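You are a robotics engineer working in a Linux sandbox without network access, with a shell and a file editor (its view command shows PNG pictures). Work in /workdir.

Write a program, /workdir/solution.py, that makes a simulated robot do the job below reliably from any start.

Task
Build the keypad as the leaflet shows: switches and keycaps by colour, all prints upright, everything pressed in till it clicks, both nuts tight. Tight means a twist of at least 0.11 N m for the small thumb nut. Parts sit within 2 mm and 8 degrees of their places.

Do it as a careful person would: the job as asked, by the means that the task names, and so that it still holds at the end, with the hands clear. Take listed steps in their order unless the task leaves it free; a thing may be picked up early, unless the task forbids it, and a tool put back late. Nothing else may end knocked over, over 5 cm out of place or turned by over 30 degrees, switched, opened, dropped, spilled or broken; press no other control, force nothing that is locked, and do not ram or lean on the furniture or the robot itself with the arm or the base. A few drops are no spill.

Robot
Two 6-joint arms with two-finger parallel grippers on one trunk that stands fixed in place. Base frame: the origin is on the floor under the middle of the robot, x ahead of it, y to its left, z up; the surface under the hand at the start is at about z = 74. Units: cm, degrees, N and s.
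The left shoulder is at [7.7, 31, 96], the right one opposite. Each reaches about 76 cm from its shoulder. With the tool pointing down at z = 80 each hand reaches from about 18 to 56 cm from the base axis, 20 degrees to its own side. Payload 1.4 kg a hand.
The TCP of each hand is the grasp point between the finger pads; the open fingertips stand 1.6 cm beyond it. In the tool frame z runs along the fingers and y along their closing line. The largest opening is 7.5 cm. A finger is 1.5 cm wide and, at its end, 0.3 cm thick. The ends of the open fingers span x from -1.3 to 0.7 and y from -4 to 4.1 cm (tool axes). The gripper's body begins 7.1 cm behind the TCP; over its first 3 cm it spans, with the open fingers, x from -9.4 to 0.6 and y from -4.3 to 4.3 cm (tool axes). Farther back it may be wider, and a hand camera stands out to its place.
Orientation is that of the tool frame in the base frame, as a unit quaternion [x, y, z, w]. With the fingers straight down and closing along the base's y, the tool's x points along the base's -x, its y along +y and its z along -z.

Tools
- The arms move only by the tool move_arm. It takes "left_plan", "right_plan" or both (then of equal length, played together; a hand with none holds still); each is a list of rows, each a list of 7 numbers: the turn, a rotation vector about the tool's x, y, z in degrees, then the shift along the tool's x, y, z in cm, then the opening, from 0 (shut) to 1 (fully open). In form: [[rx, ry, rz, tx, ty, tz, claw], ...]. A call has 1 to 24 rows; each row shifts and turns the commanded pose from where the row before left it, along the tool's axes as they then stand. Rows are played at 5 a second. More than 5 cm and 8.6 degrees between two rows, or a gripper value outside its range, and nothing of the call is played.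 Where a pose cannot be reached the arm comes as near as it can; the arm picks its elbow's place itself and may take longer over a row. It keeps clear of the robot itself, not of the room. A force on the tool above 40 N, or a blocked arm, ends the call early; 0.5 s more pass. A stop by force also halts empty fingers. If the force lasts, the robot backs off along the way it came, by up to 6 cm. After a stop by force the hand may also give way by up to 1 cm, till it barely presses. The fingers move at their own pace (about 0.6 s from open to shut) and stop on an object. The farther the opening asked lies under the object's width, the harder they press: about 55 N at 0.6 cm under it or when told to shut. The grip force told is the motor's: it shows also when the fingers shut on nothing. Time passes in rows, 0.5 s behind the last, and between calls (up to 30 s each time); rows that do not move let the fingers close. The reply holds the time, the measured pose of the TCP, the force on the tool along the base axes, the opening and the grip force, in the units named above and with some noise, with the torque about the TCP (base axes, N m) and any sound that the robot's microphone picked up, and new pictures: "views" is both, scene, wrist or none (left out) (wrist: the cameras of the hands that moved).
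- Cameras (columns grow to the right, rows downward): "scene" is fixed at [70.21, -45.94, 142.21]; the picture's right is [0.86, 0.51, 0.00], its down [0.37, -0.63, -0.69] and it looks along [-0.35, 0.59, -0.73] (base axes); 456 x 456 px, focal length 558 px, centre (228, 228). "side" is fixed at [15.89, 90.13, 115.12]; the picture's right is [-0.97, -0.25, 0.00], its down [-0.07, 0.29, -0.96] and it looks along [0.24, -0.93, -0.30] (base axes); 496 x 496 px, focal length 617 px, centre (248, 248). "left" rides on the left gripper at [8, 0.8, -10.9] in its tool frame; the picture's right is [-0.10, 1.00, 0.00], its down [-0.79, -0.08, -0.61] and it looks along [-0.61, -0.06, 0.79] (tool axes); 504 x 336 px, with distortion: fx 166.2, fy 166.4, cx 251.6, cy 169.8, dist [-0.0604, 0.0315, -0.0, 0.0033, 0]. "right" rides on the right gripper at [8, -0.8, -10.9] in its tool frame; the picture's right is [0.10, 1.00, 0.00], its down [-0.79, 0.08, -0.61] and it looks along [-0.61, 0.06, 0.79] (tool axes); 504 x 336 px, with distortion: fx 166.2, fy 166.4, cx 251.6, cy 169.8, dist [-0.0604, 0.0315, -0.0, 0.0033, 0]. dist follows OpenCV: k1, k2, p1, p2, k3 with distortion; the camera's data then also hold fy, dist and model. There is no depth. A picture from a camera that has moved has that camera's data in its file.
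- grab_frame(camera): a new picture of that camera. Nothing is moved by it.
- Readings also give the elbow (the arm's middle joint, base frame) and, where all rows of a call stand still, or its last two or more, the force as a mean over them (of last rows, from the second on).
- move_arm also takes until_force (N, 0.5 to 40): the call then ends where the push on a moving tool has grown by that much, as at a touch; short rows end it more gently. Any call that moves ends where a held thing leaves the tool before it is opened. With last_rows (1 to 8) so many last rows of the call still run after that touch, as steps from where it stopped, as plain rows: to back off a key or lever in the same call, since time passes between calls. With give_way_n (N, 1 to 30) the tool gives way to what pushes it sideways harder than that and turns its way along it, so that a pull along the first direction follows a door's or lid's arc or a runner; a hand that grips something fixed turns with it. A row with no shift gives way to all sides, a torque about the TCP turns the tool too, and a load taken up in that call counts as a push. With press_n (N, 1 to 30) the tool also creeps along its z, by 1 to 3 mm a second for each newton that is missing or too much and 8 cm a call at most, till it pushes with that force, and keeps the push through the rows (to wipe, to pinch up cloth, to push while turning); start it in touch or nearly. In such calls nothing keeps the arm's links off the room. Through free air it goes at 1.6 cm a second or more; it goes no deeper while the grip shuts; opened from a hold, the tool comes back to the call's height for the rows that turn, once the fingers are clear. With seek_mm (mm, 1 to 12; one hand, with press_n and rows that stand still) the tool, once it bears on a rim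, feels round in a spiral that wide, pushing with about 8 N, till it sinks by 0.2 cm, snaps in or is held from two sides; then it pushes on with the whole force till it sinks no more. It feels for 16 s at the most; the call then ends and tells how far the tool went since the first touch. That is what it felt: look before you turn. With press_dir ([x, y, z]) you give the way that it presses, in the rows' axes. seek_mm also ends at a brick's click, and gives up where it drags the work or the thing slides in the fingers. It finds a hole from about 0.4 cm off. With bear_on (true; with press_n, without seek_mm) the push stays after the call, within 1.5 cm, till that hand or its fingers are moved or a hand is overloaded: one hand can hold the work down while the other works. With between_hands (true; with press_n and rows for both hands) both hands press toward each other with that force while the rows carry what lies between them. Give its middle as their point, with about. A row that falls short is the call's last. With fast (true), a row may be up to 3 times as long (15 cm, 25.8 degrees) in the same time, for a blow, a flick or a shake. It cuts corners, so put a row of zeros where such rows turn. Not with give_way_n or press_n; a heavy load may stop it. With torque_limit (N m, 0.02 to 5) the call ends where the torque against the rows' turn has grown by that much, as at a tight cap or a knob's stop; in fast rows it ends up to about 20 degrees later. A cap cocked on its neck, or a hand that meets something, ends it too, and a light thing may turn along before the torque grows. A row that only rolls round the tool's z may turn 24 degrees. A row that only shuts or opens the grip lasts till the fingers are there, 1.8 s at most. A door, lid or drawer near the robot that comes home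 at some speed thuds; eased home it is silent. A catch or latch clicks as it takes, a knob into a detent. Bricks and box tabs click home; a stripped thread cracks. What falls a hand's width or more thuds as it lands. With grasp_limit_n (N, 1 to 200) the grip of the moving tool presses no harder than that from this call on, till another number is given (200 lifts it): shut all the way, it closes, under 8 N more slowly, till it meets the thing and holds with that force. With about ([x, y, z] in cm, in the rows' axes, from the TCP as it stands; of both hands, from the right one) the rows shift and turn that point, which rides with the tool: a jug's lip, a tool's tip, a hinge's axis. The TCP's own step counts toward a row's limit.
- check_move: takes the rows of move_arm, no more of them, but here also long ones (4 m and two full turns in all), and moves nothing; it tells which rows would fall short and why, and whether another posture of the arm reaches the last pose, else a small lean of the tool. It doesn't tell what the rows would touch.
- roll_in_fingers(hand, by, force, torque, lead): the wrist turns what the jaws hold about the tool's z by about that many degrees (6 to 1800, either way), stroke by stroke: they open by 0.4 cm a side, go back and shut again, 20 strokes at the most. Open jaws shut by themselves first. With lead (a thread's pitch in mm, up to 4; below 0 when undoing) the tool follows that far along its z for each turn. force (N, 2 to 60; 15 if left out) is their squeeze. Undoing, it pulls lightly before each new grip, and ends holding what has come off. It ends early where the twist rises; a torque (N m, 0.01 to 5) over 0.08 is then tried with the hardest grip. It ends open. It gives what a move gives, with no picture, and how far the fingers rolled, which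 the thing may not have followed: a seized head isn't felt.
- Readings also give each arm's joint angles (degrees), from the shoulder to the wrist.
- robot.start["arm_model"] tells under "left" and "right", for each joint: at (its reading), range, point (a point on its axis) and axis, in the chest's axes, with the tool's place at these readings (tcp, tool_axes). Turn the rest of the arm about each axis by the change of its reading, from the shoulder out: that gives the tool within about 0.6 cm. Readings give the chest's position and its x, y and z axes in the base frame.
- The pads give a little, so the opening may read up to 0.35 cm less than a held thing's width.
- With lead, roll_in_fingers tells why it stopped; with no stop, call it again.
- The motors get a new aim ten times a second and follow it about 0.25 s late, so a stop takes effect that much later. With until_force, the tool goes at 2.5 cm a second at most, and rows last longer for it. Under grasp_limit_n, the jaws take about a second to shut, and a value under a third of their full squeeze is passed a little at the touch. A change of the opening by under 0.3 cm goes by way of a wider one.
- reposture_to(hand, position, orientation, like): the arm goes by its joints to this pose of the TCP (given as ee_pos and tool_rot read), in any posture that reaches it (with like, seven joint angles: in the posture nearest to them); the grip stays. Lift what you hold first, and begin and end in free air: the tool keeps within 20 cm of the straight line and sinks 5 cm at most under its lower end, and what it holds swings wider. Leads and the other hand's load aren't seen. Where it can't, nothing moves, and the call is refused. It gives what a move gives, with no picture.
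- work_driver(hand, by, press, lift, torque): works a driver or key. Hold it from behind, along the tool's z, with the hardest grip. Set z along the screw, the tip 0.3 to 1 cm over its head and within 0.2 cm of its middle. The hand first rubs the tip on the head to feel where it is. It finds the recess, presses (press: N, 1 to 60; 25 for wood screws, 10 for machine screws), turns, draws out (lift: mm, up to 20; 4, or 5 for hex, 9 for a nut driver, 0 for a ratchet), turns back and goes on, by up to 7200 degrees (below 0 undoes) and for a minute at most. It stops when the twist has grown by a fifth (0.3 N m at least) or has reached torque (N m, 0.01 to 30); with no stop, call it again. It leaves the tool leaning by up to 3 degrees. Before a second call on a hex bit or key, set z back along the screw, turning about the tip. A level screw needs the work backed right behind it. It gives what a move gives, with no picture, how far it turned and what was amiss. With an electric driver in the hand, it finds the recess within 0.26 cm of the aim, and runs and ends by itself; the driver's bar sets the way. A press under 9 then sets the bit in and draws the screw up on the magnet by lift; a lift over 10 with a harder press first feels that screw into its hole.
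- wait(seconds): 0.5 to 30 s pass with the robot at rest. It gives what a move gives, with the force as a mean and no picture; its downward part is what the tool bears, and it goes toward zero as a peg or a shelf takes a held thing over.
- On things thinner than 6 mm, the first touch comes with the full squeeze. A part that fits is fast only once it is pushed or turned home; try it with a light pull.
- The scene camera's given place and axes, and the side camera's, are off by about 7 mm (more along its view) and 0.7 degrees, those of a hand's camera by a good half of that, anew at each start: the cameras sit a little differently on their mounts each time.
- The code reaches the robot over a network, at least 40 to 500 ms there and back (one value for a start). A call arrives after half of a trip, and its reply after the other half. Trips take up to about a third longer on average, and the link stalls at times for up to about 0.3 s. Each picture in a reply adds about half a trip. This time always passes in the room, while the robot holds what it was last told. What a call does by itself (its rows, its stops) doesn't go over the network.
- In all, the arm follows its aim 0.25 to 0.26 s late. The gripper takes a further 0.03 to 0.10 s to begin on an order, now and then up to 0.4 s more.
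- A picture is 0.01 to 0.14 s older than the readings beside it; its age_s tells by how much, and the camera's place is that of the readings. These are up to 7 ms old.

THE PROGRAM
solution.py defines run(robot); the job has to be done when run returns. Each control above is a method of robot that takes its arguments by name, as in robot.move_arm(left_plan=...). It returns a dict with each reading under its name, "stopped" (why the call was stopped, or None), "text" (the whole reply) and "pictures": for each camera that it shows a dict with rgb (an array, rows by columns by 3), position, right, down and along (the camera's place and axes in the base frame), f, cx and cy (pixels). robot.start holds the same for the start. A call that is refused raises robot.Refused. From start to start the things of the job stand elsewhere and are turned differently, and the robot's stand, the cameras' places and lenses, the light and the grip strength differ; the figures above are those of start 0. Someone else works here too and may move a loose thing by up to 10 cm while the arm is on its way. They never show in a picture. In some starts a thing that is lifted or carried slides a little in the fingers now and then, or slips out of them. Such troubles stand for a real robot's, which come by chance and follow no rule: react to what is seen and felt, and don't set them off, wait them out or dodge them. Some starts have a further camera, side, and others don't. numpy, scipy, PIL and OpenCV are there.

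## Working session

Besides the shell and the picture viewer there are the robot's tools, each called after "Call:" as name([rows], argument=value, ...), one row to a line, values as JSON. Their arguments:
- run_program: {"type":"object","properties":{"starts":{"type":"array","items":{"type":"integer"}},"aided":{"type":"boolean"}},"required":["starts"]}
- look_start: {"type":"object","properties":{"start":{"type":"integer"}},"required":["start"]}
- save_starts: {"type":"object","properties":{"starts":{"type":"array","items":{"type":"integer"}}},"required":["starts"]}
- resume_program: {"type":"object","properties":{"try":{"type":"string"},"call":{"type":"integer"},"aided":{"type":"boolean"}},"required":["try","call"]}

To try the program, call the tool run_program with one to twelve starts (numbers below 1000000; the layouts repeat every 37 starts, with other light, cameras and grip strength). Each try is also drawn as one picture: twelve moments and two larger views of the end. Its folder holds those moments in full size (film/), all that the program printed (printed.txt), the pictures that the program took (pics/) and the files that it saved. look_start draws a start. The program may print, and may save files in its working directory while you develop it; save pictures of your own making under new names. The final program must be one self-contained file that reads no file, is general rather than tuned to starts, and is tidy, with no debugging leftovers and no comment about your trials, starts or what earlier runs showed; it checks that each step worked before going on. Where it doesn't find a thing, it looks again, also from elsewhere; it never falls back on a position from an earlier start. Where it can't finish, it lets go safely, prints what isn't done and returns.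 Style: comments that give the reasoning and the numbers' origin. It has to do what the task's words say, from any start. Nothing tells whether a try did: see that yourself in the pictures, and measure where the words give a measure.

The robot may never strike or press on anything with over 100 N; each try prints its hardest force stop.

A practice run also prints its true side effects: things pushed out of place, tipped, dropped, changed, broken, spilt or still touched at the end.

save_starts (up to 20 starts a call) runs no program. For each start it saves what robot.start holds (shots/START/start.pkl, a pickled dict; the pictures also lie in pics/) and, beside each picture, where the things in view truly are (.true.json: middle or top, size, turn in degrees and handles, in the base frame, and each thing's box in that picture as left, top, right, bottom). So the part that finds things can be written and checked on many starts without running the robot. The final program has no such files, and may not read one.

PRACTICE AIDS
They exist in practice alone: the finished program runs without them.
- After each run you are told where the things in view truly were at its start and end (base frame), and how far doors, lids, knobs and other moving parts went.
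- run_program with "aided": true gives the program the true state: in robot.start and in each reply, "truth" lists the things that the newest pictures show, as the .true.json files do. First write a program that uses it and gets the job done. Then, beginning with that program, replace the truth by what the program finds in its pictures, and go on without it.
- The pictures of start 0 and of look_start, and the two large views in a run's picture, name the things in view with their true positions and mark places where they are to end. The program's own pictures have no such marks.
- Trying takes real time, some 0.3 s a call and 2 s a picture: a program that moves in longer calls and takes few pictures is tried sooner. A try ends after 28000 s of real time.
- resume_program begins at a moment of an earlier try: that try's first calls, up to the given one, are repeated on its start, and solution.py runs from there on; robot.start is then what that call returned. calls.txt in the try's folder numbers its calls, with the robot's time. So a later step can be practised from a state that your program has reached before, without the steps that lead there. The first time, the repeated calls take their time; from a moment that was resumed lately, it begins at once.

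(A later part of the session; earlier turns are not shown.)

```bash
        long = self.thing.kind in LONG_PARTS
        near = Fit([shot], self.thing.shape, self.pose, [0.02, 0.04 if long else 0.015, 0.03, 0.3, 0.05, 0.12 if long else 0.05], 4.5)
        wide = Fit([shot], self.thing.shape, self.pose, [0.04, 0.2, 0.05, 0.4, 0.06, 0.3], 9)
        fit = wide if wide.count > 1.15 * near.count + 3 else near
        d = fit.pose.minus(self.pose); say('  in hand', 'WIDE' if fit is wide else '', float(near.share), float(wide.share), near.count, np.degrees(d[:3]), d[3:])  #D
        return fit


class Hole:
    """What is known of where a hole truly is, as odds for its offset from where the pictures put it."""

    OFFSETS = np.moveaxis(np.mgrid[-0.45:0.46:0.025, -0.45:0.46:0.025], 0, -1)

    def __init__(self, play):
        far = np.linalg.norm(self.OFFSETS, axis=2)
        self.play, self.odds = play, np.exp(-0.5 * (far / 0.08) ** 2) + 0.05 * np.exp(-0.5 * (far / 0.2) ** 2)

    def missed(self, offset):
        self.odds *= 1 - 0.8 * np.exp(-(np.linalg.norm(self.OFFSETS - offset[:2], axis=2) / self.play) ** 4)

    @property
    def best(self):
        """Where to aim, as taps scatter by 0.07 cm."""
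        odds = ndimage.gaussian_filter(self.odds, 0.07 / 0.025)
        return np.r_[self.OFFSETS[np.unravel_index(np.argmax(odds), odds.shape)], 0]


class Job(Bench):

    def __init__(self, robot):
        super().__init__(robot)
        self.hold, self.todo = None, list(STEPS)

    def build(self):
        self.survey()
        for kind, colour, place in STEPS:
            if skip(self, kind, colour): continue  #D
            self.install(kind, colour, Pose([*place, SPECS[kind].seat]))
            if kind == 'nut':
                if not skip(self, 'screw', colour):  #D
                  self.screw(place)
            self.todo.pop(0)

    def planner(self, thing):
        return Planner(self.arms, self.terrain, thing, [t for t in self.world.things if t is not thing])

    def install(self, kind, colour, seat):
        """Bring one part to its seat on the keypad, trying anew after whatever goes wrong."""
        for _ in range(10):
            try:
                self.find('base', None, self.pad.pose.p)
                target = self.pad.pose * seat
                thing = self.find(kind, colour, target.p)
                say('PART', thing.name, ps(thing.pose), 'votes', thing.votes, clock(self))  #D
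                grasp, pose, final = self.planner(thing).plan(target)
                turned_seat = self.pad.pose.inv() * pose
                self.pick(thing, grasp)
                if final:
                    return self.insert(turned_seat)
                self.set_down(pose)
            except Trouble as trouble:
                say('  TROUBLE', trouble, clock(self))  #D
                reason = trouble
                self.recover()
        raise Trouble(f'the {colour} {kind} would not go in: {reason}')

    def recover(self):
        """Get the hand into free air, and put back on the table what it still holds."""
        arm, hold = self.busy, self.hold
        if arm and arm.tool.p[2] < CRUISE - 3:
            arm.shift([0, 0, 2.5], pace=1)
        if hold and arm.opening > 0.5:
            spot = self.planner(hold.thing).spot(hold.grasp)
            with suppress(Trouble):
                self.set_down(spot or hold.thing.upright)
        if self.hold:
            self.wanted.append((hold.thing.kind, hold.thing.colour))
            self.clues[:0] = [arm.tool.p, hold.thing.pose.p]
            self.hold = None

    def lower(self, arm, goal):
        """Bring the open fingers down round a part. Friction leaves the joints a little off each time,
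        so the miss is taken out until it happens to be small."""
        arm.move(goal.raised(0.7), pace=2)
        arm.shift(goal.raised(0.1).minus(arm.tool), pace=1)
        for k in range(6):
            miss = goal.minus(arm.tool)
            if k and miss[5] < -0.6:
                raise Trouble('a finger stands on something')
            if abs(miss[5]) < 0.08 + 0.015 * k and norm(miss[3:5]) < 0.22:
                break
            arm.shift(0.8 * miss)
        miss = goal.minus(arm.tool); say('  lowered', k, np.degrees(miss[:3]), miss[3:])  #D

    def pick(self, thing, grasp):
        arm, planned = grasp.arm, thing.upright
        thing.failures.append((arm, grasp.heading, grasp.lean, grasp.along))
        self.travel(arm, grasp.at(planned).raised(HOVER), grasp.opening)
        if not self.confirm(thing, *self.look(arm, thing)):
            raise Trouble(f'the {thing.name} is not where it was')
        if norm(thing.upright.minus(planned)[:3]) > 0.5:
            thing.failures.pop()
            raise Trouble(f'the print of the {thing.name} points another way')
        goal = grasp.at(thing.upright)
        on_table = goal(hand_points(grasp.opening))[:, 2].min() < TABLE + 0.1
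        self.lower(arm, goal.raised(0.3 * on_table))
        if on_table:
            arm.press(goal.p[2], 3)
        # The jaws centre the part and line it up with their pads.
        seen, usual = arm.tool.inv() * thing.upright, grasp.tool.inv()
        hold = Hold(grasp, thing, Pose([seen.p[0], usual.p[1], seen.p[2]], usual.R))
        arm.grip(0, grasp_limit_n=200)
        say('  grip', arm.opening, 'table' if on_table else '', 'off', seen.p - usual.p, 'F', arm.force)  #D
        if not hold.firm:
            arm.grip(grasp.opening)
            raise Trouble(f'the jaws did not close on the {thing.name} as they should')
        self.hold = hold
        self.world.drop(thing)
        self.wanted.remove((thing.kind, thing.colour))
        arm.move(goal.raised(HOVER), pace=1.5)
        self.check_hold(self.look(arm, load=self.load)[0])
        thing.failures.pop()

    @property
    def load(self):
        """The held part, as something that hides others."""
        return self.hold.thing.shape.hiding().at(self.hold.arm.tool * self.hold.pose)

    def check_hold(self, shot):
        """Measure the held part in a picture that has the bare table behind it."""
        hold = self.hold
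        fit = hold.fit(shot) if hold.firm else None
        if not fit or fit.share < 0.25 or np.degrees(norm(fit.pose.minus(hold.grasp.tool.inv())[:3])) > 12:
            raise Trouble(f'the {hold.thing.name} has slipped')
        hold.pose = fit.pose

    def carry(self, pose):
        """Take the held part to a pose."""
        self.travel(self.hold.arm, pose * self.hold.pose.inv(), load=self.hold.corners)
        if not self.hold.firm:
            raise Trouble(f'the {self.hold.thing.name} has slipped')

    def let_go(self):
        """Take the strain off the joints, lest the hand spring aside, then open a little and rise."""
        arm = self.hold.arm
        arm.glide(arm.joints, 2)
        arm.grip(self.hold.grasp.width + 0.9)
        arm.move(arm.leant(arm.tool.raised(HOVER)), pace=1.5)
        self.hold = None

    def put_back(self, thing, pose):
        """List a part among those that lie about again."""
        thing.pose, thing.votes, thing.failures = pose, np.roll(thing.votes, -np.argmax(thing.votes)), []
        self.wanted.append((thing.kind, thing.colour))
        self.world.add(thing)

    def set_down(self, pose):
        hold, arm = self.hold, self.hold.arm
        goal = pose * hold.pose.inv()
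        self.travel(arm, goal.raised(HOVER), load=hold.corners)
        arm.move(goal.raised(0.5), pace=1.5)
        arm.press(goal.p[2], 2.5)
        pose = arm.tool * hold.pose
        say('  set down', ps(pose), clock(self))  #D
        self.let_go()
        self.put_back(hold.thing, standing(*pose.p[:2], pose.yaw))

    def insert(self, seat):
        """Put the held part into its seat, which is given in the keypad's axes."""
        hold, arm, spec = self.hold, self.hold.arm, self.hold.spec
        long, hole = hold.thing.kind in LONG_PARTS, Hole(spec.play)
        rim = seat.raised(spec.rim - spec.seat)
        aside = long
        for _ in range(5):
            if aside:
                # Beside the keypad the part hides none of it, and has the bare table behind it.
                across = 7.5 * np.sign(self.pad.pose.inv()(arm.shoulder)[1]) - seat.p[1]
                tool = self.pad.pose * rim.moved([0, across, 2.5]) * hold.pose.inv()
                self.carry(arm.leant(tool) * hold.pose)
                self.check_hold(self.look_at_pad())
            self.carry(self.pad.pose * rim.raised(1.2))
            if not long:
                shot = self.look_at_pad()
                if norm(hold.fit(shot).pose.p - hold.pose.p) > 0.15 and not aside:
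                    aside = True
                    continue
            if self.tap(self.pad.pose * rim * hold.pose.inv(), hole):
                return self.finish(seat)
            arm.shift([0, 0, 2], pace=1)
            aside = True
        raise Trouble(f'the {hold.thing.name} finds no hole')

    def look_at_pad(self):
        shot, shown = self.look(self.hold.arm, self.pad, self.load)
        say('  pad', ps(self.pad.pose), shot.long.get('base'), 'slip', np.degrees(shot.slip[:3]), shot.slip[3:], clock(self))  #D
        if not shown:
            self.world.drop(self.pad)
            self.clues.insert(0, self.pad.pose.p)
            raise Trouble('the keypad is not where it was')
        return shot

    def tap(self, goal, hole):
        """Tap the part on the rim of its hole until it goes in, then press it home. goal: the tool's
        pose with the part on the rim. Only the shoulder's joint lifts and drops it: the others stay
        put by their friction, so the taps land within a millimetre of each other."""
        arm, spec = self.hold.arm, self.hold.spec
        command, aim = arm.reach(goal), hole.best
        # Degrees of that joint for 0.5 cm up and 0.6 cm down, and for its friction.
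        rate = -arm.chain.forward(command)[1][5, 1]
        up, down = np.outer([-0.7 - 0.5 / rate, 0.8 + 0.6 / rate], np.eye(6)[1])
        depth, level = spec.rim - spec.seat, 0.0
        arm.move(goal.raised(0.7), pace=1)
        for gain in (0.9, 0.6):
            arm.play([command + up] * 2)
            command = command + gain * arm.correction(goal.moved(aim).minus(arm.tool))
        for _ in range(12):
            if not arm.play([command + up, *np.linspace(command + up, command + down, 4)]) or not self.hold.firm:
                raise Trouble(f'the {self.hold.thing.name} has slipped')
            landed = arm.tool.minus(goal)
            say('   tap', 'aim', aim[:2], 'at', landed[3:], 'rot', np.degrees(landed[:3]), 'F', float(arm.force[2]), heard(arm))  #D
            TAPS.append((self.hold.thing.name, arm.name, goal.p, goal.R, landed, self.pad.pose.R))  #D
            if arm.clicked:
                return True
            if landed[5] < level - min(0.35 * depth, 0.3):
                if self.press_home(goal.p[2] - depth):
                    return True
                level = min(level, landed[5] + 0.05)
            hole.missed(landed[3:])
            miss, change = goal.moved(aim).minus(arm.tool), np.r_[0, 0, 0, hole.best - aim]
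            command, aim = command + arm.correction(0.4 * miss * [1, 1, 1, 1, 1, 0] + change), hole.best
        return False

    def press_home(self, height):
        """Press until the part clicks, or, if it has no catch, till the tool is down at this height."""
        arm, spec, kind = self.hold.arm, self.hold.spec, self.hold.thing.kind
        for force in (5, 7) if kind in (*LONG_PARTS, 'nut') else (6, 13, 22):
            arm.press(height, force)
            short = arm.tool.p[2] - height
            say('   press', force, 'short', float(short), 'F', arm.force, heard(arm))  #D
            if arm.clicked or short < 0.15 and kind in (*LONG_PARTS, 'nut'):
                return True
            if short > 0.6 * (spec.rim - spec.seat):
                return False
        if kind not in (*LONG_PARTS, 'nut') and short < 0.1: say('  NO CLICK'); return True  #D
        return False

    def finish(self, seat):
        """Let go of a part that is in, and make it one with the keypad."""
        thing, arm = self.hold.thing, self.hold.arm
        d = (arm.tool * self.hold.pose).minus(self.pad.pose * seat); say('  IN', thing.name, arm.name, 'residual tool axes', d[3:] @ arm.tool.R, 'pad axes', d[3:] @ self.pad.pose.R, np.degrees(d[:3]), clock(self))  #D
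        self.let_go()
        shape = thing.shape.at(seat)
        if thing.kind in LONG_PARTS:
            self.check_level(arm, thing, seat)
            self.pad.colour = thing.colour
            self.pad.shape = shape + (self.pad.shape if thing.kind == 'board' else self.pad.shape.hiding())
            if thing.kind == 'plate':
                self.search_under()
        else:
            self.pad.shape += shape.hiding()
        if thing.kind in LONG_PARTS: self.clues.append(thing.pose.p)
        after(self, arm, thing, seat)  #D

    def check_level(self, arm, thing, seat):
        """Board and plate make no click, so a picture has to show that they lie flat in their place."""
        shot = self.look(arm, load=thing.shape.hiding().at(self.pad.pose * seat))[0]
        fit = Fit([shot], thing.shape, self.pad.pose * seat, [0.1, 0.1, 0.05, 0.5, 0.5, 0.5], 9)
        off = fit.pose.minus(self.pad.pose * seat)
        say('  level', float(fit.share), np.degrees(off[:3]), off[3:])  #D
        if fit.share < 0.4 or fit.pose.tilt > 2.5 or norm(off[3:]) > 0.45:
            self.put_back(thing, fit.pose)
            raise Trouble(f'the {thing.name} does not lie flat on its studs')

    def search_under(self):
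        if self.missing():
            for place in self.clues[-1:]:
                self.search(place)

    def stroke(self, nut):
        """The longest row of grasps, clockwise, through which one hand can turn a nut."""
        planner, rows = self.planner(Thing('nut', nut, 'brass')), []
        planner.others = []
        for arm, lean in product(self.arms, (0, 8, 16, 24, 32)):
            ahead = round(arm.bearing(nut.p) - nut.yaw)
            grasps = [Grasp(arm, 'nut', ahead + heading, lean) for heading in range(120, -121, -8)]
            for fine, row in groupby(grasps, lambda grasp: planner.strain(grasp, nut) < 3.5):
                rows += [list(row)] * fine
        for row in sorted(rows, key=lambda row: -len(row) / (1 + row[0].lean / 25)):
            for part in (row, row[len(row) // 3:], row[:-len(row) // 3]):
                tools = [grasp.at(nut) for grasp in (part[0], part[len(part) // 2], part[-1])]
                if len(part) > 4 and part[0].arm.allows(tools[0].raised(HOVER), *tools):
                    return part
        raise Trouble('no hand can turn the nut')

    def screw(self, place):
        """Run a nut down its stud, stroke by stroke, and tighten it."""
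        seat = Pose([*place, 2.65])     # halfway down; the fingers keep this height throughout
        grasps, turned = self.stroke(self.pad.pose * seat), 0
        arm, opening = grasps[0].arm, grasps[0].opening
        say('SCREW', arm.name, grasps[0].lean, len(grasps) * 8, clock(self))  #D
        for _ in range(4):
            self.travel(arm, grasps[0].at(self.pad.pose * seat).raised(HOVER), opening)
            self.look(arm, self.pad)
            nut, offset = self.pad.pose * seat, np.zeros(3)
            path = [arm.reach(grasp.at(nut)) for grasp in grasps]
            free = [arm.chain.forward(joints)[0] for joints in path]
            pressing = [arm.chain.forward(joints + arm.lead(joints, 3))[0] for joints in path]
            self.lower(arm, grasps[0].at(nut))
            while turned < 4000:
                # The thread has 6 turns. For the first 5 a light grip, which slips at 0.12 N m, allows speed.
                gently = turned > 1800
                arm.grip(0, grasp_limit_n=200 if gently else 20)
                if abs(arm.opening - 1.5) > 0.3:
                    raise Trouble('the nut is not on its stud')
                poses = [pose.moved(offset) for pose in pressing]
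                if gently:
                    poses = [half for a, b in zip(poses, poses[1:]) for half in (a.nudged(b.minus(a) / 2), b)]
                    if not arm.follow(poses, torque_limit=0.2):
                        break
                elif not arm.follow(poses, fast=True):
                    break
                turned += 8 * (len(grasps) - 1)
                miss = grasps[-1].at(nut).minus(arm.tool); say('   turned', turned, 'w', arm.opening, miss[3:], float(np.degrees(miss[2])), 'T', arm.reply[arm.name + '_torque'], heard(arm), clock(self))  #D
                arm.claw = opening / FULL_OPENING
                arm.follow([free[-1].moved(offset)] * 2)
                arm.follow([pose.moved(offset) for pose in free[::-2] + free[:1]], fast=True)
                miss = grasps[0].at(nut).p - arm.tool.p
                say('   back', miss, 'offset', offset)  #D
                offset = np.clip(offset + 0.6 * miss, -0.6, 0.6)
                if abs(miss[2]) > 0.25:
                    arm.follow([free[0].moved(offset)])
            say('  stopped', turned, arm.reply['stopped'], 'T', arm.reply[arm.name + '_torque'], heard(arm), clock(self))  #D
            tight = 'torque' in str(arm.reply['stopped']) and self.twist(arm, nut, opening)
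            arm.grip(opening)
            arm.shift([0, 0, HOVER], pace=1.5)
            after(self, arm, None, seat)  #D
            if tight:
                return
        raise Trouble('the nut does not get tight')

    def twist(self, arm, nut, opening):
        """Take a new grip and twist slowly: a tight nut stops the wrist again at once."""
        start, axis = arm.aim, Pose(arm.aim(arm.tool.inv()(nut.p)))
        back = 16 if arm.side * arm.joints[5] * arm.side < 500 else 0
        turns = [axis * Pose(R=about_z(angle)) * axis.inv() * start for angle in range(back, back - 21, -2)]
        arm.grip(opening)
        arm.follow(turns[:1])
        arm.grip(0)
        arm.follow(turns, torque_limit=0.2)
        say('  twist', arm.reply['stopped'], 'T', arm.reply[arm.name + '_torque'], 'at', float(np.degrees(arm.read.minus(start)[2])), heard(arm))  #D
        return 'torque' in str(arm.reply['stopped'])


def run(robot):
    robot = Counted(robot)  #D
    job = Job(robot)
    try:
        job.build()
    except Trouble as trouble:
        print(f'Not finished: {trouble}. Still to do:', ', '.join(f'{colour} {kind}' for kind, colour, _ in job.todo))
    finally:  #D
        dump(job)  #D
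    if job.busy:
        job.park(job.busy)
E
python - <<'E'
import re
def sub(f,a,b,n=1):
    s=open(f).read(); assert a in s,(f,a); open(f,'w').write(s.replace(a,b) if n==0 else s.replace(a,b,n))
sub('src/a_geom.py',"from itertools import product\n","from contextlib import suppress\nfrom itertools import groupby, product\n")
sub('src/a_geom.py','''    """A step did not work out."""
''','''    """A step did not work out."""


class NotFound(Exception):
    """A part is nowhere on the table."""
''')
sub('src/a_geom.py','''def standing(''','''def between(a, b, pace):
    """Poses on the straight way from a to b, at most `pace` cm apart, without a itself."""
    step = b.minus(a)
    n = max(1, int(np.ceil(norm(step[3:]) / pace)))
    return [a.nudged(step * (k + 1) / n) for k in range(n)]


def standing(''')
sub('src/i_job.py',"    except Trouble as trouble:\n        print","    except (Trouble, NotFound) as trouble:\n        print")
sub('src/i_job.py',"        back = 16 if arm.side * arm.joints[5] * arm.side < 500 else 0\n","        back = 16 if wrap(np.degrees(np.arctan2(-start.R[0, 1], start.R[1, 1])) - arm.bearing(start.p)) < 0 else 0\n")
sub('src/i_job.py',"""            if thing.kind == 'plate':
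                self.search_under()
        else:
            self.pad.shape += shape.hiding()
        if thing.kind in LONG_PARTS: self.clues.append(thing.pose.p)
""","""        else:
            self.pad.shape += shape.hiding()
""")
sub('src/i_job.py',"""    def search_under(self):
        if self.missing():
            for place in self.clues[-1:]:
                self.search(place)

""","")
sub('src/i_job.py',"""        self.check_hold(self.look(arm, load=self.load)[0])
""","""        self.check_hold(self.look(arm, load=self.load)[0])
        if thing.kind in LONG_PARTS:
            self.clues.append(thing.pose.p)     # it may have lain on other parts
""")
sub('src/h_bench.py',"product(self.clues[:2], [0])","product(self.clues[:2] + self.covered, [0])")
sub('src/h_bench.py',"self.clues, self.decoys = [], []                # where to look for what is missing; false finds","self.clues, self.covered, self.decoys = [], [], []      # where things were lost, hidden or falsely found")
sub('src/i_job.py',"self.clues.append(thing.pose.p)     # it may have lain on other parts","self.covered.append(thing.pose.p)   # it may have lain on other parts")
sub('src/b_shapes.py','''        return s[~self.hides(s[:, :3], eye)]
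''','''        return s[~self.hides(s[:, :3], eye)]


NOTHING = Shape([], [])
''')
sub('src/c_parts.py',"sum(shapes, Shape([], []))","sum(shapes, NOTHING)")
s=open('src/e_arm.py').read()
a=s.index("    def move(self, pose"); b=s.index("    def find_mount")
s=s[:a]+'''    def move(self, pose, pace=4.5):
        """Go straight to a near pose, `pace` cm a row at most."""
        return self.follow(between(self.aim, self.chain.forward(self.reach(pose))[0], pace))

    def shift(self, step, pace=4.5):
        """Nudge the commanded pose by a shift, or by a turn and a shift (room axes)."""
        return self.follow(between(self.aim, self.aim.nudged(np.r_[np.zeros(6 - len(step)), step]), pace))

    def press(self, height, force):
        """Go straight down to a height, and push with a force if something holds the tool there."""
        joints = self.reach(Pose([*self.tool.p[:2], height], self.tool.R))
        self.glide(joints + self.lead(joints, force), 3, 1)

    def correction(self, miss):
        """The joints' turns that take out a sideways miss. The elbow and the shoulder, which have the most
        friction, are left alone; the shoulder makes up the height as it comes down."""
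        weight, turns = np.array([4, 4, 8, 1, 1, 1]), np.zeros(6)
        J = self.chain.forward(self.joints)[1][:, [0, 1, 3, 4, 5]] * weight[:, None]
        turns[[0, 3, 4, 5]] = np.linalg.lstsq(J, miss * weight, rcond=None)[0][[0, 2, 3, 4]]
        return turns

    @property
    def clicked(self):
        return 'snap' in self.heard or 'click' in self.heard

    def grip(self, opening, **options):
        self.claw = min(1.0, opening / FULL_OPENING)
        self.follow([], 2, **options)

    def shoot(self):
        self.note(self.robot.move_arm(**{self.name + '_plan': [[0] * 6 + [self.claw]]}, views='wrist'))
        return Shot(self.reply['pictures'][self.name], self)

'''+s[b:]
open('src/e_arm.py','w').write(s)
sub('src/f_world.py','''        self.info, self.pull, self.misfit = B.T @ info @ B, B.T @ pull, 0.0
''','''        info, pull = B.T @ info @ B, B.T @ pull
        # A thing that is a little bigger than thought looks like one that is a little nearer.
        ray = np.r_[0, 0, 0, self.pose.p]
        share = info @ ray / (ray @ info @ ray + (0.002 if thing.kind in LONG_PARTS else 0.03) ** -2)
        self.info, self.pull = info - np.outer(share, info @ ray), pull - share * (ray @ pull)
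''')
sub('src/f_world.py',"s.misfit = max(0.0,","misfit = max(0.0,")
sub('src/f_world.py',"(1 + s.misfit /","(1 + misfit /")
sub('src/f_world.py',"""    world.adjust(sightings)
    return world, sightings""","""    world.adjust(sightings)
    for mark in list(world.things):
        world.drop(mark)
    return world""")
sub('src/f_world.py',"""        self.spread = np.array(spread) if spread else ANYHOW if kind in ('board', 'plate') else UPRIGHT
""","""        self.spread = np.array(spread) if spread else {'board': ANYHOW, 'plate': ANYHOW, 'nut': ROUND, 'knob': ROUND}.get(kind, UPRIGHT)
""")
sub('src/f_world.py',"ANYHOW = np","ROUND = UPRIGHT * [1, 1, 0.001, 1, 1, 1]                    # of one whose turn does not show\nANYHOW = np")
sub('src/fa_find.py',"                DBG.append((thing.kind, z, round(score, 2), round(fit.share, 2), fit.pose))\n","")
sub('src/fa_find.py',"DBG = []\n","")
sub('src/fa_find.py',"(thing.kind == 'board'):","(thing.colour == 'green'):")
sub('src/fa_find.py',"if thing.kind == 'base' else 0)","if thing.colour == 'black' else 0)")
sub('src/fa_find.py','''# Edge share times''','''def vote(shot, thing, turns):
    """Add a picture's evidence on which way a print points: the log likelihood of each correlation,
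    weighted more than by the number of pixels, as blur misleads in far pictures."""
    matches = [face_match(shot, thing, pose) for pose in turns] if len(turns) > 1 else [None]
    if None not in matches:
        ray = shot.pose.p - turns[0].p
        pixels = shot.focal[0] ** 2 * (ray @ turns[0].R[:, 2]) / norm(ray) ** 3
        thing.votes -= (pixels / 100) ** 1.5 * np.log(1 - np.clip(matches, 0, 0.97) ** 2)


# Edge share times''')
sub('src/g_plan.py',"    REGRASP = 3.0       # the cost of setting the part down in between\n\n","")
sub('src/g_plan.py',"        plans = [(s + t + self.REGRASP * (not direct)","        regrasp = 6 if self.thing.kind in LONG_PARTS else 2.5       # the cost of setting it down in between\n        plans = [(s + t + regrasp * (not direct)")
E
cat > exp/dev.py <<'E'
class Counted:
    def __init__(s,r): s.r=r; s.n=0; s.start=r.start; s.Refused=r.Refused; s.truth=r.start.get('truth'); s.time=0
    def __getattr__(s,k):
        f=getattr(s.r,k)
        def g(**kw):
            rep=f(**kw); s.n+=1; s.time=rep.get('time_s',s.time)
            if rep.get('truth'): s.truth=rep['truth']
            x=[l for l in rep['text'].split('\n') if not l.startswith(('left_','right_','time','chest','truth','stops so'))and l and l not in('taken','every row is in reach')]
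            if x and k!='check_move': open('texts.txt','a').write(f"{s.n} {s.time} {k} {x}\n")
            if rep.get('stopped') or k!='check_move' and 'out of reach' in rep['text']: say('  !!',s.n,x)
            return rep
        return g
SHOTS=[]; TAPS=[]; T0=time.time(); START=int(os.getcwd().split('start')[-1]) if 'start' in os.getcwd() else 0
def clock(job): r=job.arms[0].robot; return f'[n {r.n} t {r.time:.0f} real {time.time()-T0:.0f} cpu {time.process_time():.0f}]'
def heard(arm): return ' '.join(l for l in arm.heard.split('\n') if 'heard' in l)
def P2(P): return (P.p.copy(),P.R.copy())
def keep(job,shot,fits):
    a=shot.arm; h=getattr(job,'hold',None)
    SHOTS.append(dict(n=a.robot.n,arm=a.name,png=cv2.imencode('.png',shot.rgb.astype(np.uint8))[1],pose=P2(shot.pose),mount=P2(a.mount),read=P2(shot.read),joints=shot.joints,slip=shot.slip,errors=a.errors.copy(),table=a.table_colour,
        opening=shot.opening,focal=shot.focal,centre=shot.centre,lens=shot.lens,things=[(t.kind,t.colour,*P2(t.pose),t.votes.copy(),[round(f.share,2) for s,u,f in fits if u is t and s is shot]) for t in job.world.things],
        hold=h and (h.thing.kind,h.thing.colour,*P2(h.pose)),placed=list(PLACED),truth=a.robot.truth))
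    if len(SHOTS)%10==0: dump(job)
PLACED=[]
def dump(job):
    pickle.dump(dict(shots=SHOTS,taps=TAPS,bound=job.terrain.bound,model={k:job.arms[0].robot.start[k] for k in('arm_model','chest position','chest axes')}),open('dev.pkl','wb'))
def after(job,arm,thing,seat):
    if thing: PLACED.append((thing.kind,thing.colour,*P2(seat)))
    if not arm.robot.truth: return
    job.look(arm,job.pad); T=arm.robot.truth; B=[t for t in T if t['name']=='keypad base']
    if B:
        B=standing(*B[0]['centre'][:2],B[0]['yaw']); rel=[(t['name'],B.inv()(t['centre'])[:2].round(1).tolist(),round(t['foot_top_z'][0]-74,2),round(wrap(t['yaw']-B.yaw)),t['tilt']) for t in T[1:] if norm(B.inv()(t['centre'])[:2]-seat.p[:2])<1 and (thing is None and 'nut' in t['name'] or thing and kind_of(t['name'])==thing.kind)]
        say('  TRUTH',rel,'base',B.p[:2],round(B.yaw))
SKIP=lambda kind,colour:False
def skip(job,kind,colour): return SKIP(kind,colour)
E
cat > build.sh <<'E'
#!/bin/bash
# dev build: ./build.sh [extra files]; final build: ./build.sh final
cd /workdir
if [ "$1" = final ]; then cat $(ls src/*.py | LC_ALL=C sort) | grep -v '#D$' > solution.py
else cat $(ls src/*.py | LC_ALL=C sort) exp/dbg.py exp/dev.py "$@" > solution.py; fi
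python -m py_compile solution.py
E
cat > exp/k1.py <<'E'
class Enough(NotFound): pass
def SKIP(kind,colour):
    return kind in('nut','screw') or kind in('switch','cap') and colour not in('blue','green')
E
./build.sh exp/k1.py; python -m pyflakes solution.py 2>/dev/null | head; wc -l solution.py
```

```text
1911 solution.py
```

```bash
cd /workdir; cat build.sh; wc -l src/*.py exp/*.py; cat exp/k1.py exp/dev.py exp/dbg.py
```

```text
#!/bin/bash
# dev build: ./build.sh [extra files]; final build: ./build.sh final
cd /workdir
if [ "$1" = final ]; then cat $(ls src/*.py | LC_ALL=C sort) | grep -v '#D$' > solution.py
else cat $(ls src/*.py | LC_ALL=C sort) exp/dbg.py exp/dev.py "$@" > solution.py; fi
python -m py_compile solution.py
   105 src/a_geom.py
    88 src/b_shapes.py
    93 src/c_parts.py
   151 src/d_shot.py
   237 src/e_arm.py
   205 src/f_world.py
   204 src/fa_find.py
    64 src/fb_terrain.py
   136 src/g_plan.py
   186 src/h_bench.py
   389 src/i_job.py
    50 exp/base.py
    34 exp/d1.py
    16 exp/dbg.py
    34 exp/dev.py
    19 exp/e1.py
    28 exp/e2.py
    28 exp/e3.py
     3 exp/k1.py
    23 exp/kin.py
    80 exp/p0.py
    20 exp/p1.py
    18 exp/p2.py
    18 exp/p3.py
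    36 exp/p4.py
    19 exp/p5.py
    19 exp/p6.py
    71 exp/p7.py
    17 exp/p7a.py
    81 exp/p8.py
    32 exp/p9.py
    22 exp/q1.py
  2526 total
class Enough(NotFound): pass
def SKIP(kind,colour):
    return kind in('nut','screw') or kind in('switch','cap') and colour not in('blue','green')
class Counted:
    def __init__(s,r): s.r=r; s.n=0; s.start=r.start; s.Refused=r.Refused; s.truth=r.start.get('truth'); s.time=0
    def __getattr__(s,k):
        f=getattr(s.r,k)
        def g(**kw):
            rep=f(**kw); s.n+=1; s.time=rep.get('time_s',s.time)
            if rep.get('truth'): s.truth=rep['truth']
            x=[l for l in rep['text'].split('\n') if not l.startswith(('left_','right_','time','chest','truth','stops so'))and l and l not in('taken','every row is in reach')]
            if x and k!='check_move': open('texts.txt','a').write(f"{s.n} {s.time} {k} {x}\n")
            if rep.get('stopped') or k!='check_move' and 'out of reach' in rep['text']: say('  !!',s.n,x)
            return rep
        return g
SHOTS=[]; TAPS=[]; T0=time.time(); START=int(os.getcwd().split('start')[-1]) if 'start' in os.getcwd() else 0
def clock(job): r=job.arms[0].robot; return f'[n {r.n} t {r.time:.0f} real {time.time()-T0:.0f} cpu {time.process_time():.0f}]'
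def heard(arm): return ' '.join(l for l in arm.heard.split('\n') if 'heard' in l)
def P2(P): return (P.p.copy(),P.R.copy())
def keep(job,shot,fits):
    a=shot.arm; h=getattr(job,'hold',None)
    SHOTS.append(dict(n=a.robot.n,arm=a.name,png=cv2.imencode('.png',shot.rgb.astype(np.uint8))[1],pose=P2(shot.pose),mount=P2(a.mount),read=P2(shot.read),joints=shot.joints,slip=shot.slip,errors=a.errors.copy(),table=a.table_colour,
        opening=shot.opening,focal=shot.focal,centre=shot.centre,lens=shot.lens,things=[(t.kind,t.colour,*P2(t.pose),t.votes.copy(),[round(f.share,2) for s,u,f in fits if u is t and s is shot]) for t in job.world.things],
        hold=h and (h.thing.kind,h.thing.colour,*P2(h.pose)),placed=list(PLACED),truth=a.robot.truth))
    if len(SHOTS)%10==0: dump(job)
PLACED=[]
def dump(job):
    pickle.dump(dict(shots=SHOTS,taps=TAPS,bound=job.terrain.bound,model={k:job.arms[0].robot.start[k] for k in('arm_model','chest position','chest axes')}),open('dev.pkl','wb'))
def after(job,arm,thing,seat):
    if thing: PLACED.append((thing.kind,thing.colour,*P2(seat)))
    if not arm.robot.truth: return
    job.look(arm,job.pad); T=arm.robot.truth; B=[t for t in T if t['name']=='keypad base']
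    if B:
        B=standing(*B[0]['centre'][:2],B[0]['yaw']); rel=[(t['name'],B.inv()(t['centre'])[:2].round(1).tolist(),round(t['foot_top_z'][0]-74,2),round(wrap(t['yaw']-B.yaw)),t['tilt']) for t in T[1:] if norm(B.inv()(t['centre'])[:2]-seat.p[:2])<1 and (thing is None and 'nut' in t['name'] or thing and kind_of(t['name'])==thing.kind)]
        say('  TRUTH',rel,'base',B.p[:2],round(B.yaw))
SKIP=lambda kind,colour:False
def skip(job,kind,colour): return SKIP(kind,colour)
import pickle,time,os
np.set_printoptions(precision=2, suppress=True, linewidth=170)
def kind_of(name):
    for k,w in(('base','base'),('board','board'),('plate','plate'),('nut','nut'),('knob','knob'),('display','display'),('controller','controller'),('switch','key switch'),('cap','keycap')):
        if w in name: return k
def draw(shot,items,sc=2,crop=None):
    im=cv2.resize(shot.rgb[:,:,::-1].astype(np.uint8),None,fx=sc,fy=sc,interpolation=cv2.INTER_CUBIC)
    for sh,pose,*col in items:
        s=sh.seen_from(pose.inv()(shot.pose.p)); u=shot.project(pose(s[:,:3]))
        for a in u[shot.clear(u)]: cv2.circle(im,tuple(np.round((a+0.5)*sc-0.5).astype(int)),0 if sc<4 else 1,col[0] if col else(255,0,255),-1)
    return im if crop is None else im[crop[1]*sc:crop[3]*sc,crop[0]*sc:crop[2]*sc]
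def truth_things(T):
    return [Thing(kind_of(t['name']),standing(*t['centre'][:2],t['yaw'],t['foot_top_z'][0]),t['name'].split()[0] if 'key' in t['name'].split()[1][:3] else None) for t in T if kind_of(t['name'])]
def say(*a):
    open('log.txt','a').write(' '.join(f'{x:.2f}' if isinstance(x,float) else str(x) for x in a)+'\n')
def ps(P): return f'[{P.p[0]:.2f} {P.p[1]:.2f} {P.p[2]:.2f} yaw {P.yaw:.1f} tilt {P.tilt:.1f}]'
```

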